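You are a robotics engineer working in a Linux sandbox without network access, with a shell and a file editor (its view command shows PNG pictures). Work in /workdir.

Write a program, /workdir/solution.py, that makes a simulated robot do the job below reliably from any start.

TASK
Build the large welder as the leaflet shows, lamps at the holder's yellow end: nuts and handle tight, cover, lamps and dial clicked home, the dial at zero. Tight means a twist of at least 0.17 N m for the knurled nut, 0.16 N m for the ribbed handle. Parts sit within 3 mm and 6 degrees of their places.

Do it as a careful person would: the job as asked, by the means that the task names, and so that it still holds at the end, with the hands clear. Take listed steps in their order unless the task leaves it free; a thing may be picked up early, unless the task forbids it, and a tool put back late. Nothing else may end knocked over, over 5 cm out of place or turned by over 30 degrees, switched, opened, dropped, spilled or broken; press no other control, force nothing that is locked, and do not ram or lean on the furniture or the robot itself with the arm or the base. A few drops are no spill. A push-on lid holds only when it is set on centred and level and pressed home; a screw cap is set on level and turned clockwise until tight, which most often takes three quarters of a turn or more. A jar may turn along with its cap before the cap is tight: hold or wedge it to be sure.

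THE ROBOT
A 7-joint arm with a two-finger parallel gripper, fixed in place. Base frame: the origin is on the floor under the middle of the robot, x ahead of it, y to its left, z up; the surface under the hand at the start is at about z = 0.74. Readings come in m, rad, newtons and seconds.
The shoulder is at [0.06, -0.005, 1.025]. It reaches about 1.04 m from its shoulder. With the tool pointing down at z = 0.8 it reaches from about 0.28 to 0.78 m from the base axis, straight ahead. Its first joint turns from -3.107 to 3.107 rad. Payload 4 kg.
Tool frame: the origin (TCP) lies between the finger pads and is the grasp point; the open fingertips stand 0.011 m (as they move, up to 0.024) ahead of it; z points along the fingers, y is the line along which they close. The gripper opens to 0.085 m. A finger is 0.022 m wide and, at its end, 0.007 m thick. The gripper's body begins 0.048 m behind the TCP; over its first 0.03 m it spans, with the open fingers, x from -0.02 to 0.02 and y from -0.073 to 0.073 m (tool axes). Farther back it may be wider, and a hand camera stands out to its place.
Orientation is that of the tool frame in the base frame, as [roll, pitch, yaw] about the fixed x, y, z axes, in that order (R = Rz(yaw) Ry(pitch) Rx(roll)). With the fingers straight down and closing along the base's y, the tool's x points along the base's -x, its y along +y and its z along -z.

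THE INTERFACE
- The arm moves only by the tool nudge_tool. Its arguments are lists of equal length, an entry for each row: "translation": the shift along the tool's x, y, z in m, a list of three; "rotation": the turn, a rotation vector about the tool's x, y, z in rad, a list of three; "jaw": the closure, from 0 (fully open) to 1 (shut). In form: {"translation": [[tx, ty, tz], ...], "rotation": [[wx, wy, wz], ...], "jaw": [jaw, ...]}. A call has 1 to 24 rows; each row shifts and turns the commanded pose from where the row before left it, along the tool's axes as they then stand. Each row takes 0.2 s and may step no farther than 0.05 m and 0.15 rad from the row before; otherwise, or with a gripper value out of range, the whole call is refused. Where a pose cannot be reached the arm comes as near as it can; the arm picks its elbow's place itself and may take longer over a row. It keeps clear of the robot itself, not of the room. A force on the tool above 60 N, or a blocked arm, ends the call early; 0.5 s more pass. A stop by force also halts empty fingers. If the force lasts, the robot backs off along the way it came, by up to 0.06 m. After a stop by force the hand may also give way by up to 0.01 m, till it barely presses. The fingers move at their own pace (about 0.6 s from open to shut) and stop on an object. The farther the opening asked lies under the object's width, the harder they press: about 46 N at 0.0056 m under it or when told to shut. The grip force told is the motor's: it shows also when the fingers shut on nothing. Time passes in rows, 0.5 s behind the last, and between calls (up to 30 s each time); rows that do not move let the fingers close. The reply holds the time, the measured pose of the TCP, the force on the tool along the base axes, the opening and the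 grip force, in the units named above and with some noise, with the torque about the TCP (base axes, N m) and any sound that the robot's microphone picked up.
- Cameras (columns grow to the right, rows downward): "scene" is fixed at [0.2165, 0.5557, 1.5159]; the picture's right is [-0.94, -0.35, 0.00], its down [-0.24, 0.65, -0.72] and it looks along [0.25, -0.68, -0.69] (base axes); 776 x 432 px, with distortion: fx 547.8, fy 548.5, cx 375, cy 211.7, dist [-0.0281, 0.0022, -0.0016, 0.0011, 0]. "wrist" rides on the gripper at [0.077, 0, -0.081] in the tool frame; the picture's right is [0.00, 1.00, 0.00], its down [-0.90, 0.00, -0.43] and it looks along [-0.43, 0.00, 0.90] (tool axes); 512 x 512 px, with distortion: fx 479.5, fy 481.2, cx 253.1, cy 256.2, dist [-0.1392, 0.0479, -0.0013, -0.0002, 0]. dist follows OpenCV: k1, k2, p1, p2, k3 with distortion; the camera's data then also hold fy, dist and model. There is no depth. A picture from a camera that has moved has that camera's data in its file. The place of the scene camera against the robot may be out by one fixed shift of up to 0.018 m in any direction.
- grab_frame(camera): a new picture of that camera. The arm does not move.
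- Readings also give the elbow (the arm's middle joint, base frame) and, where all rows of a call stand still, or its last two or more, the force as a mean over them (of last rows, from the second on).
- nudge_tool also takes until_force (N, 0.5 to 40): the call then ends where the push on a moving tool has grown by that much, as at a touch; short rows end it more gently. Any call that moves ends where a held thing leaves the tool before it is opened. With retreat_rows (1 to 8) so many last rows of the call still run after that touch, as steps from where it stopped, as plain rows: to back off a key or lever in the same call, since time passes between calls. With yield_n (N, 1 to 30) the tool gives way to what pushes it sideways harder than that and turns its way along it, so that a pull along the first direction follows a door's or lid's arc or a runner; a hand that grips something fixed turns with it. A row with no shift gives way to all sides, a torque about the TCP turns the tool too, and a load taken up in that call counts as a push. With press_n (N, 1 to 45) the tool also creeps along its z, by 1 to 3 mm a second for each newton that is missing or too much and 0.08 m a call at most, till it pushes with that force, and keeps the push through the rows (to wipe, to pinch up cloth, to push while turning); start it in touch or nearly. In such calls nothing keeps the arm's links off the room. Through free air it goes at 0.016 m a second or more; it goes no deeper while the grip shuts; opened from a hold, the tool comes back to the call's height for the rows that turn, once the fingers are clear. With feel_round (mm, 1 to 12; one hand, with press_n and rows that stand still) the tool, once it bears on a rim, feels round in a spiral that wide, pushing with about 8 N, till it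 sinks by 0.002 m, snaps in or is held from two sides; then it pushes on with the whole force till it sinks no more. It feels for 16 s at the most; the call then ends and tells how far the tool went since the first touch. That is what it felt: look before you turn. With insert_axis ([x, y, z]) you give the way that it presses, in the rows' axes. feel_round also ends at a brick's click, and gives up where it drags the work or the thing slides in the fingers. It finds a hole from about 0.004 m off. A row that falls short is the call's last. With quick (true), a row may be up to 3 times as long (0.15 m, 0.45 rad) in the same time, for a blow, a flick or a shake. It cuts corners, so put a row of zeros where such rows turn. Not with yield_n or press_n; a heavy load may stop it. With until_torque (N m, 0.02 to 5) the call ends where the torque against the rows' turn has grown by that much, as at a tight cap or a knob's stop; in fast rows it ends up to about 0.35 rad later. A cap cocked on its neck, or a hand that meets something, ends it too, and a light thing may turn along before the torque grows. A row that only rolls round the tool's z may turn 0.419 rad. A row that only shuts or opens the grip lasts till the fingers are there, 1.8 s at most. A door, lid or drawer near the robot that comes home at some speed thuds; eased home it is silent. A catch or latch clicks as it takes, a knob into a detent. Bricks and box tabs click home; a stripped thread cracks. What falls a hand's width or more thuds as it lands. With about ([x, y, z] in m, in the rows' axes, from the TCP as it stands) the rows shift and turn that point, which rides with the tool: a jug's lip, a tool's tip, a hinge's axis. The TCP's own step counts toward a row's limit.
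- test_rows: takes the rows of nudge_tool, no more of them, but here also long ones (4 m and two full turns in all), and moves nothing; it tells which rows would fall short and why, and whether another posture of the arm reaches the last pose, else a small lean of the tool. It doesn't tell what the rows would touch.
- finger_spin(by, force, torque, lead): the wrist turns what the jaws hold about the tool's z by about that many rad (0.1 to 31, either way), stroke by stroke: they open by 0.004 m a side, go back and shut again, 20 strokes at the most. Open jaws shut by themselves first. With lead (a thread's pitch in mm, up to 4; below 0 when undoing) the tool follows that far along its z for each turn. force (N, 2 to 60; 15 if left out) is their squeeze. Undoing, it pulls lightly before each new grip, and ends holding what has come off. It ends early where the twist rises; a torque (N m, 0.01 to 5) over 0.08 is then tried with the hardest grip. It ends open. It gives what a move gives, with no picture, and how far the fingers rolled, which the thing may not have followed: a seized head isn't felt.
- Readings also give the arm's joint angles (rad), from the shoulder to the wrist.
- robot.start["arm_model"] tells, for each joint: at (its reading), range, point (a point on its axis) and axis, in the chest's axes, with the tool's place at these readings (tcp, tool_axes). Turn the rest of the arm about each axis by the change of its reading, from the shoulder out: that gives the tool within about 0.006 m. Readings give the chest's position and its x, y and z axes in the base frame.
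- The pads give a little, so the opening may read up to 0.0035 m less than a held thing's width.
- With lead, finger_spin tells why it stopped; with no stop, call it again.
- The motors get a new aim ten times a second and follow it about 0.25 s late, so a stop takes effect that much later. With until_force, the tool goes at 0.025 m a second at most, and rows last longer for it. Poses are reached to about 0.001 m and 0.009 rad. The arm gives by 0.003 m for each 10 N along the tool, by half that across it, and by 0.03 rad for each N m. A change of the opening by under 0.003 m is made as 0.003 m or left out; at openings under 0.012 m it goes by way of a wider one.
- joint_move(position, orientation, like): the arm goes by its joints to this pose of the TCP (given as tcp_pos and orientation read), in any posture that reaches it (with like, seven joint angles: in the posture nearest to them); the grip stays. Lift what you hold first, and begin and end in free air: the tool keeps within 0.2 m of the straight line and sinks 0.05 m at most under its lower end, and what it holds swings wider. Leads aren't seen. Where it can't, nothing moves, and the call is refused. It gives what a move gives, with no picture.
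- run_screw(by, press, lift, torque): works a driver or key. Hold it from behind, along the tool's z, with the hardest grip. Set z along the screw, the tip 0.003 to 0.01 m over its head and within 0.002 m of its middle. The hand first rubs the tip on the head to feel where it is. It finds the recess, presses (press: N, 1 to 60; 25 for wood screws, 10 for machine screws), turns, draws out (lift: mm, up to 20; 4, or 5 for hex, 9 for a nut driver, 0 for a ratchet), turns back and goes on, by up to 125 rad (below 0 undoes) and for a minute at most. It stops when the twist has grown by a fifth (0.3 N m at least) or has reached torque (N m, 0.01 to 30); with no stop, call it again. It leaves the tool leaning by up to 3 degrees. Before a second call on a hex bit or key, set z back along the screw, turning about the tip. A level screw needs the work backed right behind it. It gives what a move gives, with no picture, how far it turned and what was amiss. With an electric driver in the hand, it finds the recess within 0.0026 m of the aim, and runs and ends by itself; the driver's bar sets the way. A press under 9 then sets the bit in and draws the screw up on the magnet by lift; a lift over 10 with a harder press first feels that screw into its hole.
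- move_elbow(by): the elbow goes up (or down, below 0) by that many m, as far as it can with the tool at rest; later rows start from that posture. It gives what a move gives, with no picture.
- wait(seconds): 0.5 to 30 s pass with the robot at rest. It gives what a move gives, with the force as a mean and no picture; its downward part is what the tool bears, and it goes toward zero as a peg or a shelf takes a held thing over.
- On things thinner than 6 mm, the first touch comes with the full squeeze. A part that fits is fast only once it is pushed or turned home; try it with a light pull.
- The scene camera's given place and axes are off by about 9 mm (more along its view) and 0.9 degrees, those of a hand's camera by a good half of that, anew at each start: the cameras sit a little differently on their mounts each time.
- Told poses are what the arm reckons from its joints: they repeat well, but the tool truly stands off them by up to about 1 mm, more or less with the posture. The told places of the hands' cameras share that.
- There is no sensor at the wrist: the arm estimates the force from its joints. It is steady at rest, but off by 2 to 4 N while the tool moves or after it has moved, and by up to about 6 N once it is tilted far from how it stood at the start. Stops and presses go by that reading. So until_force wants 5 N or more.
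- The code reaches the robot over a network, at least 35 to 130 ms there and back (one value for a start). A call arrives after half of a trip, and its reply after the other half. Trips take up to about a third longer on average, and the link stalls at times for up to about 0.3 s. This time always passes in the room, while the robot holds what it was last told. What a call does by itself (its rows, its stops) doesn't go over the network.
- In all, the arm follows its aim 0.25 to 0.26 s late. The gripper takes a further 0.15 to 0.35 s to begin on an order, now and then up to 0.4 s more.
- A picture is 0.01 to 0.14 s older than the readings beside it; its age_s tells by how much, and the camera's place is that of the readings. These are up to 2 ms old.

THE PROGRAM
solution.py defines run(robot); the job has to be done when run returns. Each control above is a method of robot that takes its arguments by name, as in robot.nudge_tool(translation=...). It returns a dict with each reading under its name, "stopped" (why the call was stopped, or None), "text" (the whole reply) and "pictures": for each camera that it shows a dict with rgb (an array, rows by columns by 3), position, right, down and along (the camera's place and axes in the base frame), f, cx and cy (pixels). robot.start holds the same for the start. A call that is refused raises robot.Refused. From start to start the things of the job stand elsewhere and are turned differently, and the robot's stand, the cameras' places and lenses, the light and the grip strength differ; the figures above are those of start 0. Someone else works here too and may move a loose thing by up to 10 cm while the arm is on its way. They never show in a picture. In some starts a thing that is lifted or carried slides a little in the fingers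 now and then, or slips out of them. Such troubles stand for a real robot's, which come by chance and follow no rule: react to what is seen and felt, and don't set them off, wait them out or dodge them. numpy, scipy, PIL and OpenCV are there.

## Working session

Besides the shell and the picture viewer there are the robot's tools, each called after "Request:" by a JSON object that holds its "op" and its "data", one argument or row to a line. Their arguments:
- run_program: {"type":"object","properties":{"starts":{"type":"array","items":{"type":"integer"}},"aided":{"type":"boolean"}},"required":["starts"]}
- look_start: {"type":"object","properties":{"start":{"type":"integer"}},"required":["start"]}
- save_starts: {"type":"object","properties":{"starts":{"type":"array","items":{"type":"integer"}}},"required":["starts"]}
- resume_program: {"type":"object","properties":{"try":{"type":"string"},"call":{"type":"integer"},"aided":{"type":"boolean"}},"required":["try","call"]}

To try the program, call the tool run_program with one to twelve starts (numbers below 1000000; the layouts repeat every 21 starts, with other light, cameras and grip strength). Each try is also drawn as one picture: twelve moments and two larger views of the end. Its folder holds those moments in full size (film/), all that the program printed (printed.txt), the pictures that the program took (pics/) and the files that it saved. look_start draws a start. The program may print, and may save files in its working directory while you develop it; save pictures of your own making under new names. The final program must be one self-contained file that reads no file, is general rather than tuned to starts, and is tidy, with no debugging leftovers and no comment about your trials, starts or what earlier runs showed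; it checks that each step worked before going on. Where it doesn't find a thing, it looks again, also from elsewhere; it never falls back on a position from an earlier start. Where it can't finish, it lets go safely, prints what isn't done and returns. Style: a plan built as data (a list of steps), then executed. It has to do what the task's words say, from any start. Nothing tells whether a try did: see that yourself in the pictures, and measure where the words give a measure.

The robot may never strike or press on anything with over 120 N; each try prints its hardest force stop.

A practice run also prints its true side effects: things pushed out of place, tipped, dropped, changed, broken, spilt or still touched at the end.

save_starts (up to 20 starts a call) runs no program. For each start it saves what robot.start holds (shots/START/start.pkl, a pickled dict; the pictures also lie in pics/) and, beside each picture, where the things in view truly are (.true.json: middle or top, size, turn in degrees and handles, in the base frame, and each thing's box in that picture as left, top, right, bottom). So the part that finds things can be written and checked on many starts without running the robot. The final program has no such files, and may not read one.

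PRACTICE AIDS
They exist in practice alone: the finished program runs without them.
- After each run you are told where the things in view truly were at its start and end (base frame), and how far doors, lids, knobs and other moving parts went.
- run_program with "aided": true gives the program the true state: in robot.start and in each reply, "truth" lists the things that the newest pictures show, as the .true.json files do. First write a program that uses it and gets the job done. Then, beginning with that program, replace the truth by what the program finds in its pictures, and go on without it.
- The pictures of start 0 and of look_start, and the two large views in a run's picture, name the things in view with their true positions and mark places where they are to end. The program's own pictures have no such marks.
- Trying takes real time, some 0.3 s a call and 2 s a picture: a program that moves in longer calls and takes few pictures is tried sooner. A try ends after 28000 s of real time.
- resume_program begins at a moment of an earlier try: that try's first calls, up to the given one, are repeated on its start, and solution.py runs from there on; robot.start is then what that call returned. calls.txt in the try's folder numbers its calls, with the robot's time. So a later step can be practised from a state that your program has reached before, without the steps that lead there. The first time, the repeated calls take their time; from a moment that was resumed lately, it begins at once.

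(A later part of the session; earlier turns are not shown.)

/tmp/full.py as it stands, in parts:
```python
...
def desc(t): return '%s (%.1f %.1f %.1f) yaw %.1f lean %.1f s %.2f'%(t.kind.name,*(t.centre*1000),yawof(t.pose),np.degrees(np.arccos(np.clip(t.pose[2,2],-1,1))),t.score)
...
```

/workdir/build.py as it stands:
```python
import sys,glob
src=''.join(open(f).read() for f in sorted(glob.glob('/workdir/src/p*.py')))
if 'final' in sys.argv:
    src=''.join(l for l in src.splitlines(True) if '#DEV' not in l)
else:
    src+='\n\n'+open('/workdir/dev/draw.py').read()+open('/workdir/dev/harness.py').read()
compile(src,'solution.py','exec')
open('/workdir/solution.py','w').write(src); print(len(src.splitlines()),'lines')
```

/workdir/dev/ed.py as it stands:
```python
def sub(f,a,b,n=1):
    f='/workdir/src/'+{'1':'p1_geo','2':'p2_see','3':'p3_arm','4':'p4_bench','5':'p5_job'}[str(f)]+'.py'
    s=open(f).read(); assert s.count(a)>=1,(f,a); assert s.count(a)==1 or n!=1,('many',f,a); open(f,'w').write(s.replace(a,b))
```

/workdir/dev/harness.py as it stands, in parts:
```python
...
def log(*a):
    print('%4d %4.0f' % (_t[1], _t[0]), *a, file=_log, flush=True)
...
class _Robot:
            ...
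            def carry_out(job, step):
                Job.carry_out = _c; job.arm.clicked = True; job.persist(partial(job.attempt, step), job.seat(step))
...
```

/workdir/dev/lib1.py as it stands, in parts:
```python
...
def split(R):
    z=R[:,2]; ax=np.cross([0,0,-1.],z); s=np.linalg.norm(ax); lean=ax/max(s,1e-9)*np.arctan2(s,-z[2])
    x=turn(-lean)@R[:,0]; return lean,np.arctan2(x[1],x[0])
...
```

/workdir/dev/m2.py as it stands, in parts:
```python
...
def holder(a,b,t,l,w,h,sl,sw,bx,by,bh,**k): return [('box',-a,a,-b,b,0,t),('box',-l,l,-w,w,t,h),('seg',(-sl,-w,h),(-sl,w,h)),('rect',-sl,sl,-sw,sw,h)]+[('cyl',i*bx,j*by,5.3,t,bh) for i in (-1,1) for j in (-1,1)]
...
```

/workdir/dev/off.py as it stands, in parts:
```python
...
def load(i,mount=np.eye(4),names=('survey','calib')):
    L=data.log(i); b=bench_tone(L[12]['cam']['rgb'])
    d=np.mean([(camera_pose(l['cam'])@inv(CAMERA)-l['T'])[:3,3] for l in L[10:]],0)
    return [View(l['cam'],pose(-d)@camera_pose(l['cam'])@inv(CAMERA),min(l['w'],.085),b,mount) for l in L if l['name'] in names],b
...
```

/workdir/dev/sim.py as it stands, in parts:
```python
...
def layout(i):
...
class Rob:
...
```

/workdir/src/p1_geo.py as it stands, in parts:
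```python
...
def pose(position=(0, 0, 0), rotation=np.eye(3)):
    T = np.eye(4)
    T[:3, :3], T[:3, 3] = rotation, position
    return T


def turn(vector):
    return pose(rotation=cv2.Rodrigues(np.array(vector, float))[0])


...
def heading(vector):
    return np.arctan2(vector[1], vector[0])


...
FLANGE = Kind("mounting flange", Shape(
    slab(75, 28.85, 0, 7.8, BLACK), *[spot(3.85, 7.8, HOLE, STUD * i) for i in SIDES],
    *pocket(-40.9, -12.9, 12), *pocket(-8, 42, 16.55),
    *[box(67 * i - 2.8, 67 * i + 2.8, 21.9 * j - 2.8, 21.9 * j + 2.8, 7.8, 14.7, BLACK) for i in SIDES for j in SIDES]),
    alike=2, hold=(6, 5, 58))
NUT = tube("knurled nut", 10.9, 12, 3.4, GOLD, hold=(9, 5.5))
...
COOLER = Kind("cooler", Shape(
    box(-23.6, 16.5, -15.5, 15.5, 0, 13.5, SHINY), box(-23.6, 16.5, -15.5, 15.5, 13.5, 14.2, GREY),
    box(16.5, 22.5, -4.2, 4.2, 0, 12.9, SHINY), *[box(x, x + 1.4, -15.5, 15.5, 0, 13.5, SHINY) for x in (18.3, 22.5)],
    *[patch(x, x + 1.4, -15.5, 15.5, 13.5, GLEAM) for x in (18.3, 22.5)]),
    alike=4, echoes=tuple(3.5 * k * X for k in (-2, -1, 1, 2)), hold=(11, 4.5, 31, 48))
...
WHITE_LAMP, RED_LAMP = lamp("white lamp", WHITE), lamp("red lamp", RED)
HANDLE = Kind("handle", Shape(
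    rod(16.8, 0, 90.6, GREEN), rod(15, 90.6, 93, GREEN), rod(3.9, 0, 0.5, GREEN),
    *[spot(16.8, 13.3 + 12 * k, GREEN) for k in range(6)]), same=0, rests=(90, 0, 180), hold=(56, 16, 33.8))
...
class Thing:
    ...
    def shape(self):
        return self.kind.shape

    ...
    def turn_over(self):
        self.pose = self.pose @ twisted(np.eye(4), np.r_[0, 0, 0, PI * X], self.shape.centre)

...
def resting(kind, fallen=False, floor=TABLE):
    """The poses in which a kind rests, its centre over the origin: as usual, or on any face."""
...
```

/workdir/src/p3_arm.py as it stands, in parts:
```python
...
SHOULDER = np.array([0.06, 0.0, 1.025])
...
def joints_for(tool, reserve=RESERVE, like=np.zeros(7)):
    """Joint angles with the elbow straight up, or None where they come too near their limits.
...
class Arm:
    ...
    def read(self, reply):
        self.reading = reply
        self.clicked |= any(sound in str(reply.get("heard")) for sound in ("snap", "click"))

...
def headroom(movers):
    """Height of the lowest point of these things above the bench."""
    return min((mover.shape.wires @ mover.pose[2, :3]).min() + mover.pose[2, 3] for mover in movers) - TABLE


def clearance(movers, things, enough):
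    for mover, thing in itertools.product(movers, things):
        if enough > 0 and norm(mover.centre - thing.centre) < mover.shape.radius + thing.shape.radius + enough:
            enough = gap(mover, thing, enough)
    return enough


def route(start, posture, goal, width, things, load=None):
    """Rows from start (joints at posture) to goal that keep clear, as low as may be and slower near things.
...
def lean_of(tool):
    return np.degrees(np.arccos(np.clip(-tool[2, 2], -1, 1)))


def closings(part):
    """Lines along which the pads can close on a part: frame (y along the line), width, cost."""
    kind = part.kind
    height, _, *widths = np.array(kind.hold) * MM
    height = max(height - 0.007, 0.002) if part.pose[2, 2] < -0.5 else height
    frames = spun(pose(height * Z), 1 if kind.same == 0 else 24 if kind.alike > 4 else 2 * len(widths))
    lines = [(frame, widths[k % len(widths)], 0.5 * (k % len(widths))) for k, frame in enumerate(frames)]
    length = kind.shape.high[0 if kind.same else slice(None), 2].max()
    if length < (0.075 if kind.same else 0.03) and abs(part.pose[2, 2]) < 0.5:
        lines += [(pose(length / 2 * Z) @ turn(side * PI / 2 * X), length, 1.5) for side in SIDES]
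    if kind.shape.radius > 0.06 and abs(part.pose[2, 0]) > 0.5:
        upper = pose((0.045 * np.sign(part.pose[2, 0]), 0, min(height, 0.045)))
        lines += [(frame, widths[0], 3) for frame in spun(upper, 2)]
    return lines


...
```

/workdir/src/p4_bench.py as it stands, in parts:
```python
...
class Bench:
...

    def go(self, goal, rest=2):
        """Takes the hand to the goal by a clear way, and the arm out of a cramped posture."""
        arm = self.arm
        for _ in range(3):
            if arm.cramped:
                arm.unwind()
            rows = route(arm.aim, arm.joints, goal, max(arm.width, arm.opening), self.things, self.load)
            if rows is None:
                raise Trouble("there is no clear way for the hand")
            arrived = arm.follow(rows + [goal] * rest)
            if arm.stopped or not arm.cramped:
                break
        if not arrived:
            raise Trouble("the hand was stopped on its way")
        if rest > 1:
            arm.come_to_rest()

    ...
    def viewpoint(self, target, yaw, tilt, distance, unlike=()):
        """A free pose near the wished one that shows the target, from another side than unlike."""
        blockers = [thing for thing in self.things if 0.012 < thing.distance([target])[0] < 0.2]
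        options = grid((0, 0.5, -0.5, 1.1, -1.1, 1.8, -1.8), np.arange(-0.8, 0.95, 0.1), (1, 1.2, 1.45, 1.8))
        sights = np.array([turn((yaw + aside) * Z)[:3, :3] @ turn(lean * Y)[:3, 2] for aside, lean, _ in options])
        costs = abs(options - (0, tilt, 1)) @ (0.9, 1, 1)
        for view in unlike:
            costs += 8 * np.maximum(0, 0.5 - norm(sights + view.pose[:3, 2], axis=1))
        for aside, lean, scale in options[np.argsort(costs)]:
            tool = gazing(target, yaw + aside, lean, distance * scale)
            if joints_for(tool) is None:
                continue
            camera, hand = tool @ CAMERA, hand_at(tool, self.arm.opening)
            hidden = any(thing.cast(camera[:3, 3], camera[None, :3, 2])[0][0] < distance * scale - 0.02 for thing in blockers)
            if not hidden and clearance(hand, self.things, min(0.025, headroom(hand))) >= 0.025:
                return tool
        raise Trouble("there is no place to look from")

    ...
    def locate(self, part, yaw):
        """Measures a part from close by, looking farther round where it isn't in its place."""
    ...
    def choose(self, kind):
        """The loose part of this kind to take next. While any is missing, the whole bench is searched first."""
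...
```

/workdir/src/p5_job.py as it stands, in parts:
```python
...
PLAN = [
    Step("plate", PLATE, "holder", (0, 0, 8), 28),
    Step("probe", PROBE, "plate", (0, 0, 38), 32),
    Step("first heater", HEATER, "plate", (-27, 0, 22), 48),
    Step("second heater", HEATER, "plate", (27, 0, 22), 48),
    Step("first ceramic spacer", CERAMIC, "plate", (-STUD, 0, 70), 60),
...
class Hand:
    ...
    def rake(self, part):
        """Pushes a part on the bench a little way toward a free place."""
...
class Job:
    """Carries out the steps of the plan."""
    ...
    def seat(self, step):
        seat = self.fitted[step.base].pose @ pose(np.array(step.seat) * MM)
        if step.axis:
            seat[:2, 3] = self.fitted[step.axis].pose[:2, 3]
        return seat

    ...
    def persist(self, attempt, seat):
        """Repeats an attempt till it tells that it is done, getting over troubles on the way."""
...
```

```bash
cd /workdir/dev; export OMP_NUM_THREADS=1 OPENBLAS_NUM_THREADS=1; cat > t59.py <<'EOF'
from sim import *
import sim
def world(i,k):
    th=layout(i); r=Rob(); r.pressing=False; job=r.job=Job(r); job.bench.things=th; job.bench.holder=th[0]; job.fitted['holder']=th[0]
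    for st in PLAN[:k]:
        p=[t for t in th if t.kind is st.kind and t.loose][0]; p.pose=job.seat(st); p.loose=False; job.fitted[st.name]=p
    return job
job=world(13,13); st=PLAN[13]
p=[t for t in job.bench.things if t.kind is st.kind and t.loose][0]
p.pose=pose((.4583,-.1437,0))@turn(np.radians(157.1)*Z)@resting(COOLER)[0]
print(desc(job.bench.holder))
_route=O.route
def rt(start,posture,goal,width,things,load=None):
    r=_route(start,posture,goal,width,things,load)
    print('route',start[:3,3]*1000,'lean %.0f'%lean_of(start),'->',goal[:3,3]*1000,'lean %.0f'%lean_of(goal),bool(load),None if r is None else len(r), joints_for(start,0), joints_for(goal,0))
    return r
O.route=rt
O.log=lambda *a:print(*a) if 'TROUBLE' in a[0] or 'STAGE' in a[0] else 0
try: job.carry_out(st)
except Trouble as e: print('FAIL',e)
EOF
timeout 300 python3 t59.py
```

```text
holder (550.4 -90.2 757.9) yaw -90.0 lean 0.0 s 0.70
route [ 426.56    0.   1093.97] lean 2 -> [ 428.14 -131.9   826.59] lean 20 False 21 [0.  0.1 0.  1.6 0.  1.4 0. ] [-0.33  0.42  0.    2.36  0.79  0.02  2.32]
route [ 428.14 -131.9   826.59] lean 20 -> [ 459.42 -143.56  832.92] lean 3 False None [-0.33  0.42  0.    2.36  0.79  0.02  2.32] [-0.33  0.58  0.    1.84  0.03  0.76 -2.7 ]
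  TROUBLE there is no clear way for the hand
route [ 428.14 -131.9   886.59] lean 20 -> [ 633.55 -439.88 1030.04] lean 54 False 22 None [-0.65  0.53  0.    1.64  0.    0.03 -0.  ]
route [ 633.55 -439.88 1030.04] lean 54 -> [ 663.52 -307.54 1028.18] lean 46 False 3 [-0.65  0.53  0.    1.64  0.    0.03 -0.  ] [-0.47  0.45  0.    1.64  0.    0.25 -0.  ]
route [ 663.52 -307.54 1028.18] lean 46 -> [ 686.   -157.87 1028.35] lean 40 False 4 [-0.47  0.45  0.    1.64  0.    0.25 -0.  ] [-0.25  0.41  0.    1.63  0.    0.41 -0.  ]
route [ 686.   -157.87 1028.35] lean 40 -> [ 694.07    3.29 1028.7 ] lean 37 False 4 [-0.25  0.41  0.    1.63  0.    0.41 -0.  ] [ 0.01  0.4   0.    1.63  0.    0.46 -0.  ]
route [ 694.07    3.29 1028.7 ] lean 37 -> [ 685.35  164.2  1028.33] lean 40 False 4 [ 0.01  0.4   0.    1.63  0.    0.46 -0.  ] [ 0.26  0.41  0.    1.63  0.    0.4  -0.  ]
route [ 685.35  164.2  1028.33] lean 40 -> [ 662.36  313.2  1028.2 ] lean 46 False 4 [ 0.26  0.41  0.    1.63  0.    0.4  -0.  ] [ 0.48  0.46  0.    1.65  0.    0.24 -0.  ]
route [ 662.36  313.2  1028.2 ] lean 46 -> [ 535.83  347.24 1031.36] lean 30 False 3 [ 0.48  0.46  0.    1.65  0.    0.24 -0.  ] [ 0.63  0.35  0.    1.61  0.    0.67 -0.  ]
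route [ 535.83  347.24 1031.36] lean 30 -> [ 568.23  187.29 1036.31] lean 21 False 4 [ 0.63  0.35  0.    1.61  0.    0.67 -0.  ] [ 0.35  0.32  0.    1.58  0.    0.87 -0.  ]
route [ 568.23  187.29 1036.31] lean 21 -> [ 583.93    3.82 1038.76] lean 18 False 5 [ 0.35  0.32  0.    1.58  0.    0.87 -0.  ] [ 0.01  0.31  0.    1.56  0.    0.95 -0.  ]
route [ 583.93    3.82 1038.76] lean 18 -> [ 569.33 -180.28 1036.48] lean 21 False 5 [ 0.01  0.31  0.    1.56  0.    0.95 -0.  ] [-0.34  0.32  0.    1.58  0.    0.88 -0.  ]
route [ 569.33 -180.28 1036.48] lean 21 -> [ 537.21 -341.3  1031.55] lean 29 False 4 [-0.34  0.32  0.    1.58  0.    0.88 -0.  ] [-0.62  0.35  0.    1.6   0.    0.68 -0.  ]
route [ 537.21 -341.3  1031.55] lean 29 -> [ 503.23 -477.11 1028.23] lean 41 False 4 [-0.62  0.35  0.    1.6   0.    0.68 -0.  ] [-0.82  0.42  0.    1.63  0.    0.38 -0.  ]
route [ 503.23 -477.11 1028.23] lean 41 -> [ 344.54 -513.47 1031.52] lean 29 False 4 [-0.82  0.42  0.    1.63  0.    0.38 -0.  ] [-1.06  0.35  0.    1.61  0.    0.68 -0.  ]
route [ 344.54 -513.47 1031.52] lean 29 -> [ 384.05 -388.53 1041.66] lean 15 False 3 [-1.06  0.35  0.    1.61  0.    0.68 -0.  ] [-0.88  0.3   0.    1.55  0.    1.03 -0.  ]
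route [ 384.05 -388.53 1041.66] lean 15 -> [ 421.48 -214.5  1048.47] lean 8 False 4 [-0.88  0.3   0.    1.55  0.    1.03 -0.  ] [-0.54  0.17  0.    1.67  0.    1.15 -0.  ]
route [ 421.48 -214.5  1048.47] lean 8 -> [ 429.78    4.52 1048.47] lean 8 False 5 [-0.54  0.17  0.    1.67  0.    1.15 -0.  ] [ 0.01  0.06  0.    1.8   0.    1.13 -0.  ]
route [ 429.78    4.52 1048.47] lean 8 -> [ 420.93  222.99 1048.47] lean 8 False 5 [ 0.01  0.06  0.    1.8   0.    1.13 -0.  ] [ 0.55  0.18  0.    1.66  0.    1.16 -0.  ]
route [ 420.93  222.99 1048.47] lean 8 -> [ 382.02  393.97 1041.16] lean 15 False 4 [ 0.55  0.18  0.    1.66  0.    1.16 -0.  ] [ 0.89  0.3   0.    1.55  0.    1.02 -0.  ]
route [ 382.02  393.97 1041.16] lean 15 -> [ 428.14 -131.9   826.59] lean 20 False None [ 0.89  0.3   0.    1.55  0.    1.02 -0.  ] [-0.33  0.42  0.    2.36  0.79  0.02  2.32]
  TROUBLE there is no clear way for the hand
route [ 382.02  393.97 1060.  ] lean 15 -> [ 633.55 -439.88 1030.04] lean 54 False 22 [0.89 0.29 0.   1.51 0.   1.08 0.  ] [-0.65  0.53  0.    1.64  0.    0.03 -0.  ]
route [ 633.55 -439.88 1030.04] lean 54 -> [ 663.52 -307.54 1028.18] lean 46 False 3 [-0.65  0.53  0.    1.64  0.    0.03 -0.  ] [-0.47  0.45  0.    1.64  0.    0.25 -0.  ]
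route [ 663.52 -307.54 1028.18] lean 46 -> [ 686.   -157.87 1028.35] lean 40 False 4 [-0.47  0.45  0.    1.64  0.    0.25 -0.  ] [-0.25  0.41  0.    1.63  0.    0.41 -0.  ]
route [ 686.   -157.87 1028.35] lean 40 -> [ 694.07    3.29 1028.7 ] lean 37 False 4 [-0.25  0.41  0.    1.63  0.    0.41 -0.  ] [ 0.01  0.4   0.    1.63  0.    0.46 -0.  ]
route [ 694.07    3.29 1028.7 ] lean 37 -> [ 685.35  164.2  1028.33] lean 40 False 4 [ 0.01  0.4   0.    1.63  0.    0.46 -0.  ] [ 0.26  0.41  0.    1.63  0.    0.4  -0.  ]
route [ 685.35  164.2  1028.33] lean 40 -> [ 662.36  313.2  1028.2 ] lean 46 False 4 [ 0.26  0.41  0.    1.63  0.    0.4  -0.  ] [ 0.48  0.46  0.    1.65  0.    0.24 -0.  ]
route [ 662.36  313.2  1028.2 ] lean 46 -> [ 535.83  347.24 1031.36] lean 30 False 3 [ 0.48  0.46  0.    1.65  0.    0.24 -0.  ] [ 0.63  0.35  0.    1.61  0.    0.67 -0.  ]
route [ 535.83  347.24 1031.36] lean 30 -> [ 568.23  187.29 1036.31] lean 21 False 4 [ 0.63  0.35  0.    1.61  0.    0.67 -0.  ] [ 0.35  0.32  0.    1.58  0.    0.87 -0.  ]
route [ 568.23  187.29 1036.31] lean 21 -> [ 583.93    3.82 1038.76] lean 18 False 5 [ 0.35  0.32  0.    1.58  0.    0.87 -0.  ] [ 0.01  0.31  0.    1.56  0.    0.95 -0.  ]
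route [ 583.93    3.82 1038.76] lean 18 -> [ 569.33 -180.28 1036.48] lean 21 False 5 [ 0.01  0.31  0.    1.56  0.    0.95 -0.  ] [-0.34  0.32  0.    1.58  0.    0.88 -0.  ]
route [ 569.33 -180.28 1036.48] lean 21 -> [ 537.21 -341.3  1031.55] lean 29 False 4 [-0.34  0.32  0.    1.58  0.    0.88 -0.  ] [-0.62  0.35  0.    1.6   0.    0.68 -0.  ]
route [ 537.21 -341.3  1031.55] lean 29 -> [ 503.23 -477.11 1028.23] lean 41 False 4 [-0.62  0.35  0.    1.6   0.    0.68 -0.  ] [-0.82  0.42  0.    1.63  0.    0.38 -0.  ]
route [ 503.23 -477.11 1028.23] lean 41 -> [ 344.54 -513.47 1031.52] lean 29 False 4 [-0.82  0.42  0.    1.63  0.    0.38 -0.  ] [-1.06  0.35  0.    1.61  0.    0.68 -0.  ]
route [ 344.54 -513.47 1031.52] lean 29 -> [ 384.05 -388.53 1041.66] lean 15 False 3 [-1.06  0.35  0.    1.61  0.    0.68 -0.  ] [-0.88  0.3   0.    1.55  0.    1.03 -0.  ]
route [ 384.05 -388.53 1041.66] lean 15 -> [ 421.48 -214.5  1048.47] lean 8 False 4 [-0.88  0.3   0.    1.55  0.    1.03 -0.  ] [-0.54  0.17  0.    1.67  0.    1.15 -0.  ]
route [ 421.48 -214.5  1048.47] lean 8 -> [ 429.78    4.52 1048.47] lean 8 False 5 [-0.54  0.17  0.    1.67  0.    1.15 -0.  ] [ 0.01  0.06  0.    1.8   0.    1.13 -0.  ]
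route [ 429.78    4.52 1048.47] lean 8 -> [ 420.93  222.99 1048.47] lean 8 False 5 [ 0.01  0.06  0.    1.8   0.    1.13 -0.  ] [ 0.55  0.18  0.    1.66  0.    1.16 -0.  ]
route [ 420.93  222.99 1048.47] lean 8 -> [ 382.02  393.97 1041.16] lean 15 False 4 [ 0.55  0.18  0.    1.66  0.    1.16 -0.  ] [ 0.89  0.3   0.    1.55  0.    1.02 -0.  ]
route [ 382.02  393.97 1041.16] lean 15 -> [ 428.14 -131.9   826.59] lean 20 False None [ 0.89  0.3   0.    1.55  0.    1.02 -0.  ] [-0.33  0.42  0.    2.36  0.79  0.02  2.32]
  TROUBLE there is no clear way for the hand
route [ 382.02  393.97 1060.  ] lean 15 -> [ 633.55 -439.88 1030.04] lean 54 False 22 [ 0.89  0.29  0.    1.51  0.    1.08 -0.  ] [-0.65  0.53  0.    1.64  0.    0.03 -0.  ]
route [ 633.55 -439.88 1030.04] lean 54 -> [ 663.52 -307.54 1028.18] lean 46 False 3 [-0.65  0.53  0.    1.64  0.    0.03 -0.  ] [-0.47  0.45  0.    1.64  0.    0.25 -0.  ]
route [ 663.52 -307.54 1028.18] lean 46 -> [ 686.   -157.87 1028.35] lean 40 False 4 [-0.47  0.45  0.    1.64  0.    0.25 -0.  ] [-0.25  0.41  0.    1.63  0.    0.41 -0.  ]
route [ 686.   -157.87 1028.35] lean 40 -> [ 694.07    3.29 1028.7 ] lean 37 False 4 [-0.25  0.41  0.    1.63  0.    0.41 -0.  ] [ 0.01  0.4   0.    1.63  0.    0.46 -0.  ]
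route [ 694.07    3.29 1028.7 ] lean 37 -> [ 685.35  164.2  1028.33] lean 40 False 4 [ 0.01  0.4   0.    1.63  0.    0.46 -0.  ] [ 0.26  0.41  0.    1.63  0.    0.4  -0.  ]
route [ 685.35  164.2  1028.33] lean 40 -> [ 662.36  313.2  1028.2 ] lean 46 False 4 [ 0.26  0.41  0.    1.63  0.    0.4  -0.  ] [ 0.48  0.46  0.    1.65  0.    0.24 -0.  ]
route [ 662.36  313.2  1028.2 ] lean 46 -> [ 535.83  347.24 1031.36] lean 30 False 3 [ 0.48  0.46  0.    1.65  0.    0.24 -0.  ] [ 0.63  0.35  0.    1.61  0.    0.67 -0.  ]
route [ 535.83  347.24 1031.36] lean 30 -> [ 568.23  187.29 1036.31] lean 21 False 4 [ 0.63  0.35  0.    1.61  0.    0.67 -0.  ] [ 0.35  0.32  0.    1.58  0.    0.87 -0.  ]
route [ 568.23  187.29 1036.31] lean 21 -> [ 583.93    3.82 1038.76] lean 18 False 5 [ 0.35  0.32  0.    1.58  0.    0.87 -0.  ] [ 0.01  0.31  0.    1.56  0.    0.95 -0.  ]
route [ 583.93    3.82 1038.76] lean 18 -> [ 569.33 -180.28 1036.48] lean 21 False 5 [ 0.01  0.31  0.    1.56  0.    0.95 -0.  ] [-0.34  0.32  0.    1.58  0.    0.88 -0.  ]
route [ 569.33 -180.28 1036.48] lean 21 -> [ 537.21 -341.3  1031.55] lean 29 False 4 [-0.34  0.32  0.    1.58  0.    0.88 -0.  ] [-0.62  0.35  0.    1.6   0.    0.68 -0.  ]
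route [ 537.21 -341.3  1031.55] lean 29 -> [ 503.23 -477.11 1028.23] lean 41 False 4 [-0.62  0.35  0.    1.6   0.    0.68 -0.  ] [-0.82  0.42  0.    1.63  0.    0.38 -0.  ]
route [ 503.23 -477.11 1028.23] lean 41 -> [ 344.54 -513.47 1031.52] lean 29 False 4 [-0.82  0.42  0.    1.63  0.    0.38 -0.  ] [-1.06  0.35  0.    1.61  0.    0.68 -0.  ]
route [ 344.54 -513.47 1031.52] lean 29 -> [ 384.05 -388.53 1041.66] lean 15 False 3 [-1.06  0.35  0.    1.61  0.    0.68 -0.  ] [-0.88  0.3   0.    1.55  0.    1.03 -0.  ]
route [ 384.05 -388.53 1041.66] lean 15 -> [ 421.48 -214.5  1048.47] lean 8 False 4 [-0.88  0.3   0.    1.55  0.    1.03 -0.  ] [-0.54  0.17  0.    1.67  0.    1.15 -0.  ]
route [ 421.48 -214.5  1048.47] lean 8 -> [ 429.78    4.52 1048.47] lean 8 False 5 [-0.54  0.17  0.    1.67  0.    1.15 -0.  ] [ 0.01  0.06  0.    1.8   0.    1.13 -0.  ]
route [ 429.78    4.52 1048.47] lean 8 -> [ 420.93  222.99 1048.47] lean 8 False 5 [ 0.01  0.06  0.    1.8   0.    1.13 -0.  ] [ 0.55  0.18  0.    1.66  0.    1.16 -0.  ]
route [ 420.93  222.99 1048.47] lean 8 -> [ 382.02  393.97 1041.16] lean 15 False 4 [ 0.55  0.18  0.    1.66  0.    1.16 -0.  ] [ 0.89  0.3   0.    1.55  0.    1.02 -0.  ]
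route [ 382.02  393.97 1041.16] lean 15 -> [ 428.14 -131.9   826.59] lean 20 False None [ 0.89  0.3   0.    1.55  0.    1.02 -0.  ] [-0.33  0.42  0.    2.36  0.79  0.02  2.32]
  TROUBLE there is no clear way for the hand
FAIL there is no clear way for the hand
```

```bash
cd /workdir/dev; export OMP_NUM_THREADS=1 OPENBLAS_NUM_THREADS=1; python3 - <<'EOF'
from ed import sub
sub(4,'''    def go(self, goal, rest=2):
''','''    def way_to(self, goal):
        arm = self.arm
        return route(arm.aim, arm.joints, goal, max(arm.width, arm.opening), self.things, self.load)

    def go(self, goal, rest=2):
''')
sub(4,'''            rows = route(arm.aim, arm.joints, goal, max(arm.width, arm.opening), self.things, self.load)
            if rows''','''            rows = self.way_to(goal)
            if rows''')
sub(4,'''            if not hidden and clearance(hand, self.things, min(0.025, headroom(hand))) >= 0.025:
                return tool
''','''            free = not hidden and clearance(hand, self.things, min(0.025, headroom(hand))) >= 0.025
            if free and (self.arm.cramped or self.way_to(tool) is not None):
                return tool
''')
sub(3,'''    length = kind.shape.high[0 if kind.same else slice(None), 2].max()
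''','''    length = kind.shape.high[kind.shape.half[:, 0] > 0.012 * bool(kind.same), 2].max()
''')
s=open('t59.py').read()
s=s.replace("    print('route'","    0 and print('route'")
s+='''
job=world(1,9); st=PLAN[9]
p=[t for t in job.bench.things if t.kind is st.kind and t.loose][0]
p.pose=pose((.5483,-.4494,0))@turn(np.radians(21.1)*Z)@resting(FLANGE,True)[2]; print(desc(p))
try: job.carry_out(st)
except Trouble as e: print('FAIL',e)
'''
open('t59.py','w').write(s)
EOF
(timeout 280 python3 sim.py 12 13 5 > o1.txt 2>&1 &); timeout 280 python3 t59.py | head -30; sleep 100; cat o1.txt; cat ../runs/021_start24/printed.txt | head; grep -n getcwd harness.py
```

```text
holder (550.4 -90.2 757.9) yaw -90.0 lean 0.0 s 0.70
mounting flange (548.3 -449.4 768.9) yaw 21.1 lean 90.0 s 0.70
  STAGE mounting flange (329.9 -400.7 815.0) yaw 150.0 lean 90.0 s 0.00 
  STAGE mounting flange (329.9 -400.7 747.3) yaw -120.0 lean 0.0 s 0.00 
12 80s 2796 1nut:stage(knur); white l:stage; red lam:stage; handle:stage; handle:stage
Stopped: the first nut isn't fast. Not done: first nut, second nut, thermostat, cooler, cover, dial, white lamp, red lamp, handle.
```

```bash
cd /workdir/dev; export OMP_NUM_THREADS=1 OPENBLAS_NUM_THREADS=1; sleep 45; cat o1.txt; cp harness.py harness_clean.py; cat >> harness.py <<'EOF'
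# ---- stress test (dev only): a nut believed upside down, or a rake stroke
_prepare = Job.prepare
def _stress(job):
    _prepare(job)
    b = job.bench; which = int(abs(job.arm.robot.start['pictures']['scene']['f']) * 1000) % 3
    log('  STRESS', which)
    if which < 2:
        nut = b.choose(NUT); nut.turn_over(); b.latest = None
    if which > 0:
        def once():
            part = b.choose(HANDLE if which == 2 else RED_LAMP); job.arm.opening = 0.07
            if b.locate(part, heading(part.centre - SHOULDER)):
                log('  STRESS rake', desc(part), job.hand.rake(part)); log('  STRESS thinks', desc(part))
                job.arm.opening = 0.07; b.locate(part, heading(part.centre - SHOULDER)); log('  STRESS finds', desc(part))
            return True
        job.persist(once, b.holder.pose)
Job.prepare = _stress
EOF
python3 - <<'EOF'
import json,glob,collections
for f in sorted(glob.glob('/workdir/runs/021_*/pics/000_scene.json')):
    print(f.split('/')[3], int(abs(json.load(open(f))['f'])*1000)%3, json.load(open(f))['f'])
EOF
cat s.py; cd ..; python3 build.py; ls dev/resume.txt dev/survey_only
```

```text
12 80s 2796 1nut:stage(knur); white l:stage; red lam:stage; handle:stage; handle:stage
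13 67s 2636 white l:stage; red lam:stage; handle:stage; handle:stage
021_start24 1 578.5
021_start25 1 578.5
021_start27 0 492.0
021_start29 0 558.0
021_start32 1 578.5
021_start34 2 480.8
021_start35 0 502.2
021_start40 0 552.9
021_start44 0 465.6
021_start52 0 566.1
021_start54 2 469.7
021_start59 2 559.4
# s.py RUN start [from-step-substring] [nsteps]: per-step log;  s.py RUN: only the notable lines of all starts
import sys,glob,re
run=sys.argv[1]
if len(sys.argv)>2:
    L=open(f'/workdir/runs/{run}_start{sys.argv[2]}/log.txt').read().splitlines(); on=len(sys.argv)<4; n=int(sys.argv[4]) if len(sys.argv)>4 else 1
    for l in L:
        if ' == ' in l:
            if not on and sys.argv[3] in l: on=True
            elif on and len(sys.argv)>3:
                n-=1
                if n<=0: break
        if on and 'stock' not in l: print(re.sub(r' +',' ',l[:5]+l[10:])[:150])
else:
    for d in sorted(glob.glob(f'/workdir/runs/{run}_start*'),key=lambda d:int(d.split('start')[1])):
        s=d.split('start')[1]+':'; step=''; last=''
        for l in open(d+'/log.txt'):
            w=l.split()
            if not w: continue
            if ' == ' in l: step=''.join(x[:5] if i else x[:3] if x in('first','second') else x[:6] for i,x in enumerate(l.split('== ')[1].split(' cpu')[0].split()))
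            elif len(w)>2 and w[2] in('FELT','SLID?','TROUBLE','STAGE','SOUGHT','STOP','DRAG'):
                if step!=last: s+=' <'+step+'>'; last=step
                s+=' '+(w[2].lower() if w[2]!='TROUBLE' else '!'+w[0]+' '+' '.join(w[3:])[-34:]+';')
            elif len(w)>2 and w[2]=='END': s+=' END@%s t%s cpu%s'%(step,w[1],w[4])
            elif 'Error' in l: s+=' '+l.strip()
        print(s[:700])
2031 linesls: cannot access 'dev/resume.txt': No such file or directory
ls: cannot access 'dev/survey_only': No such file or directory
```

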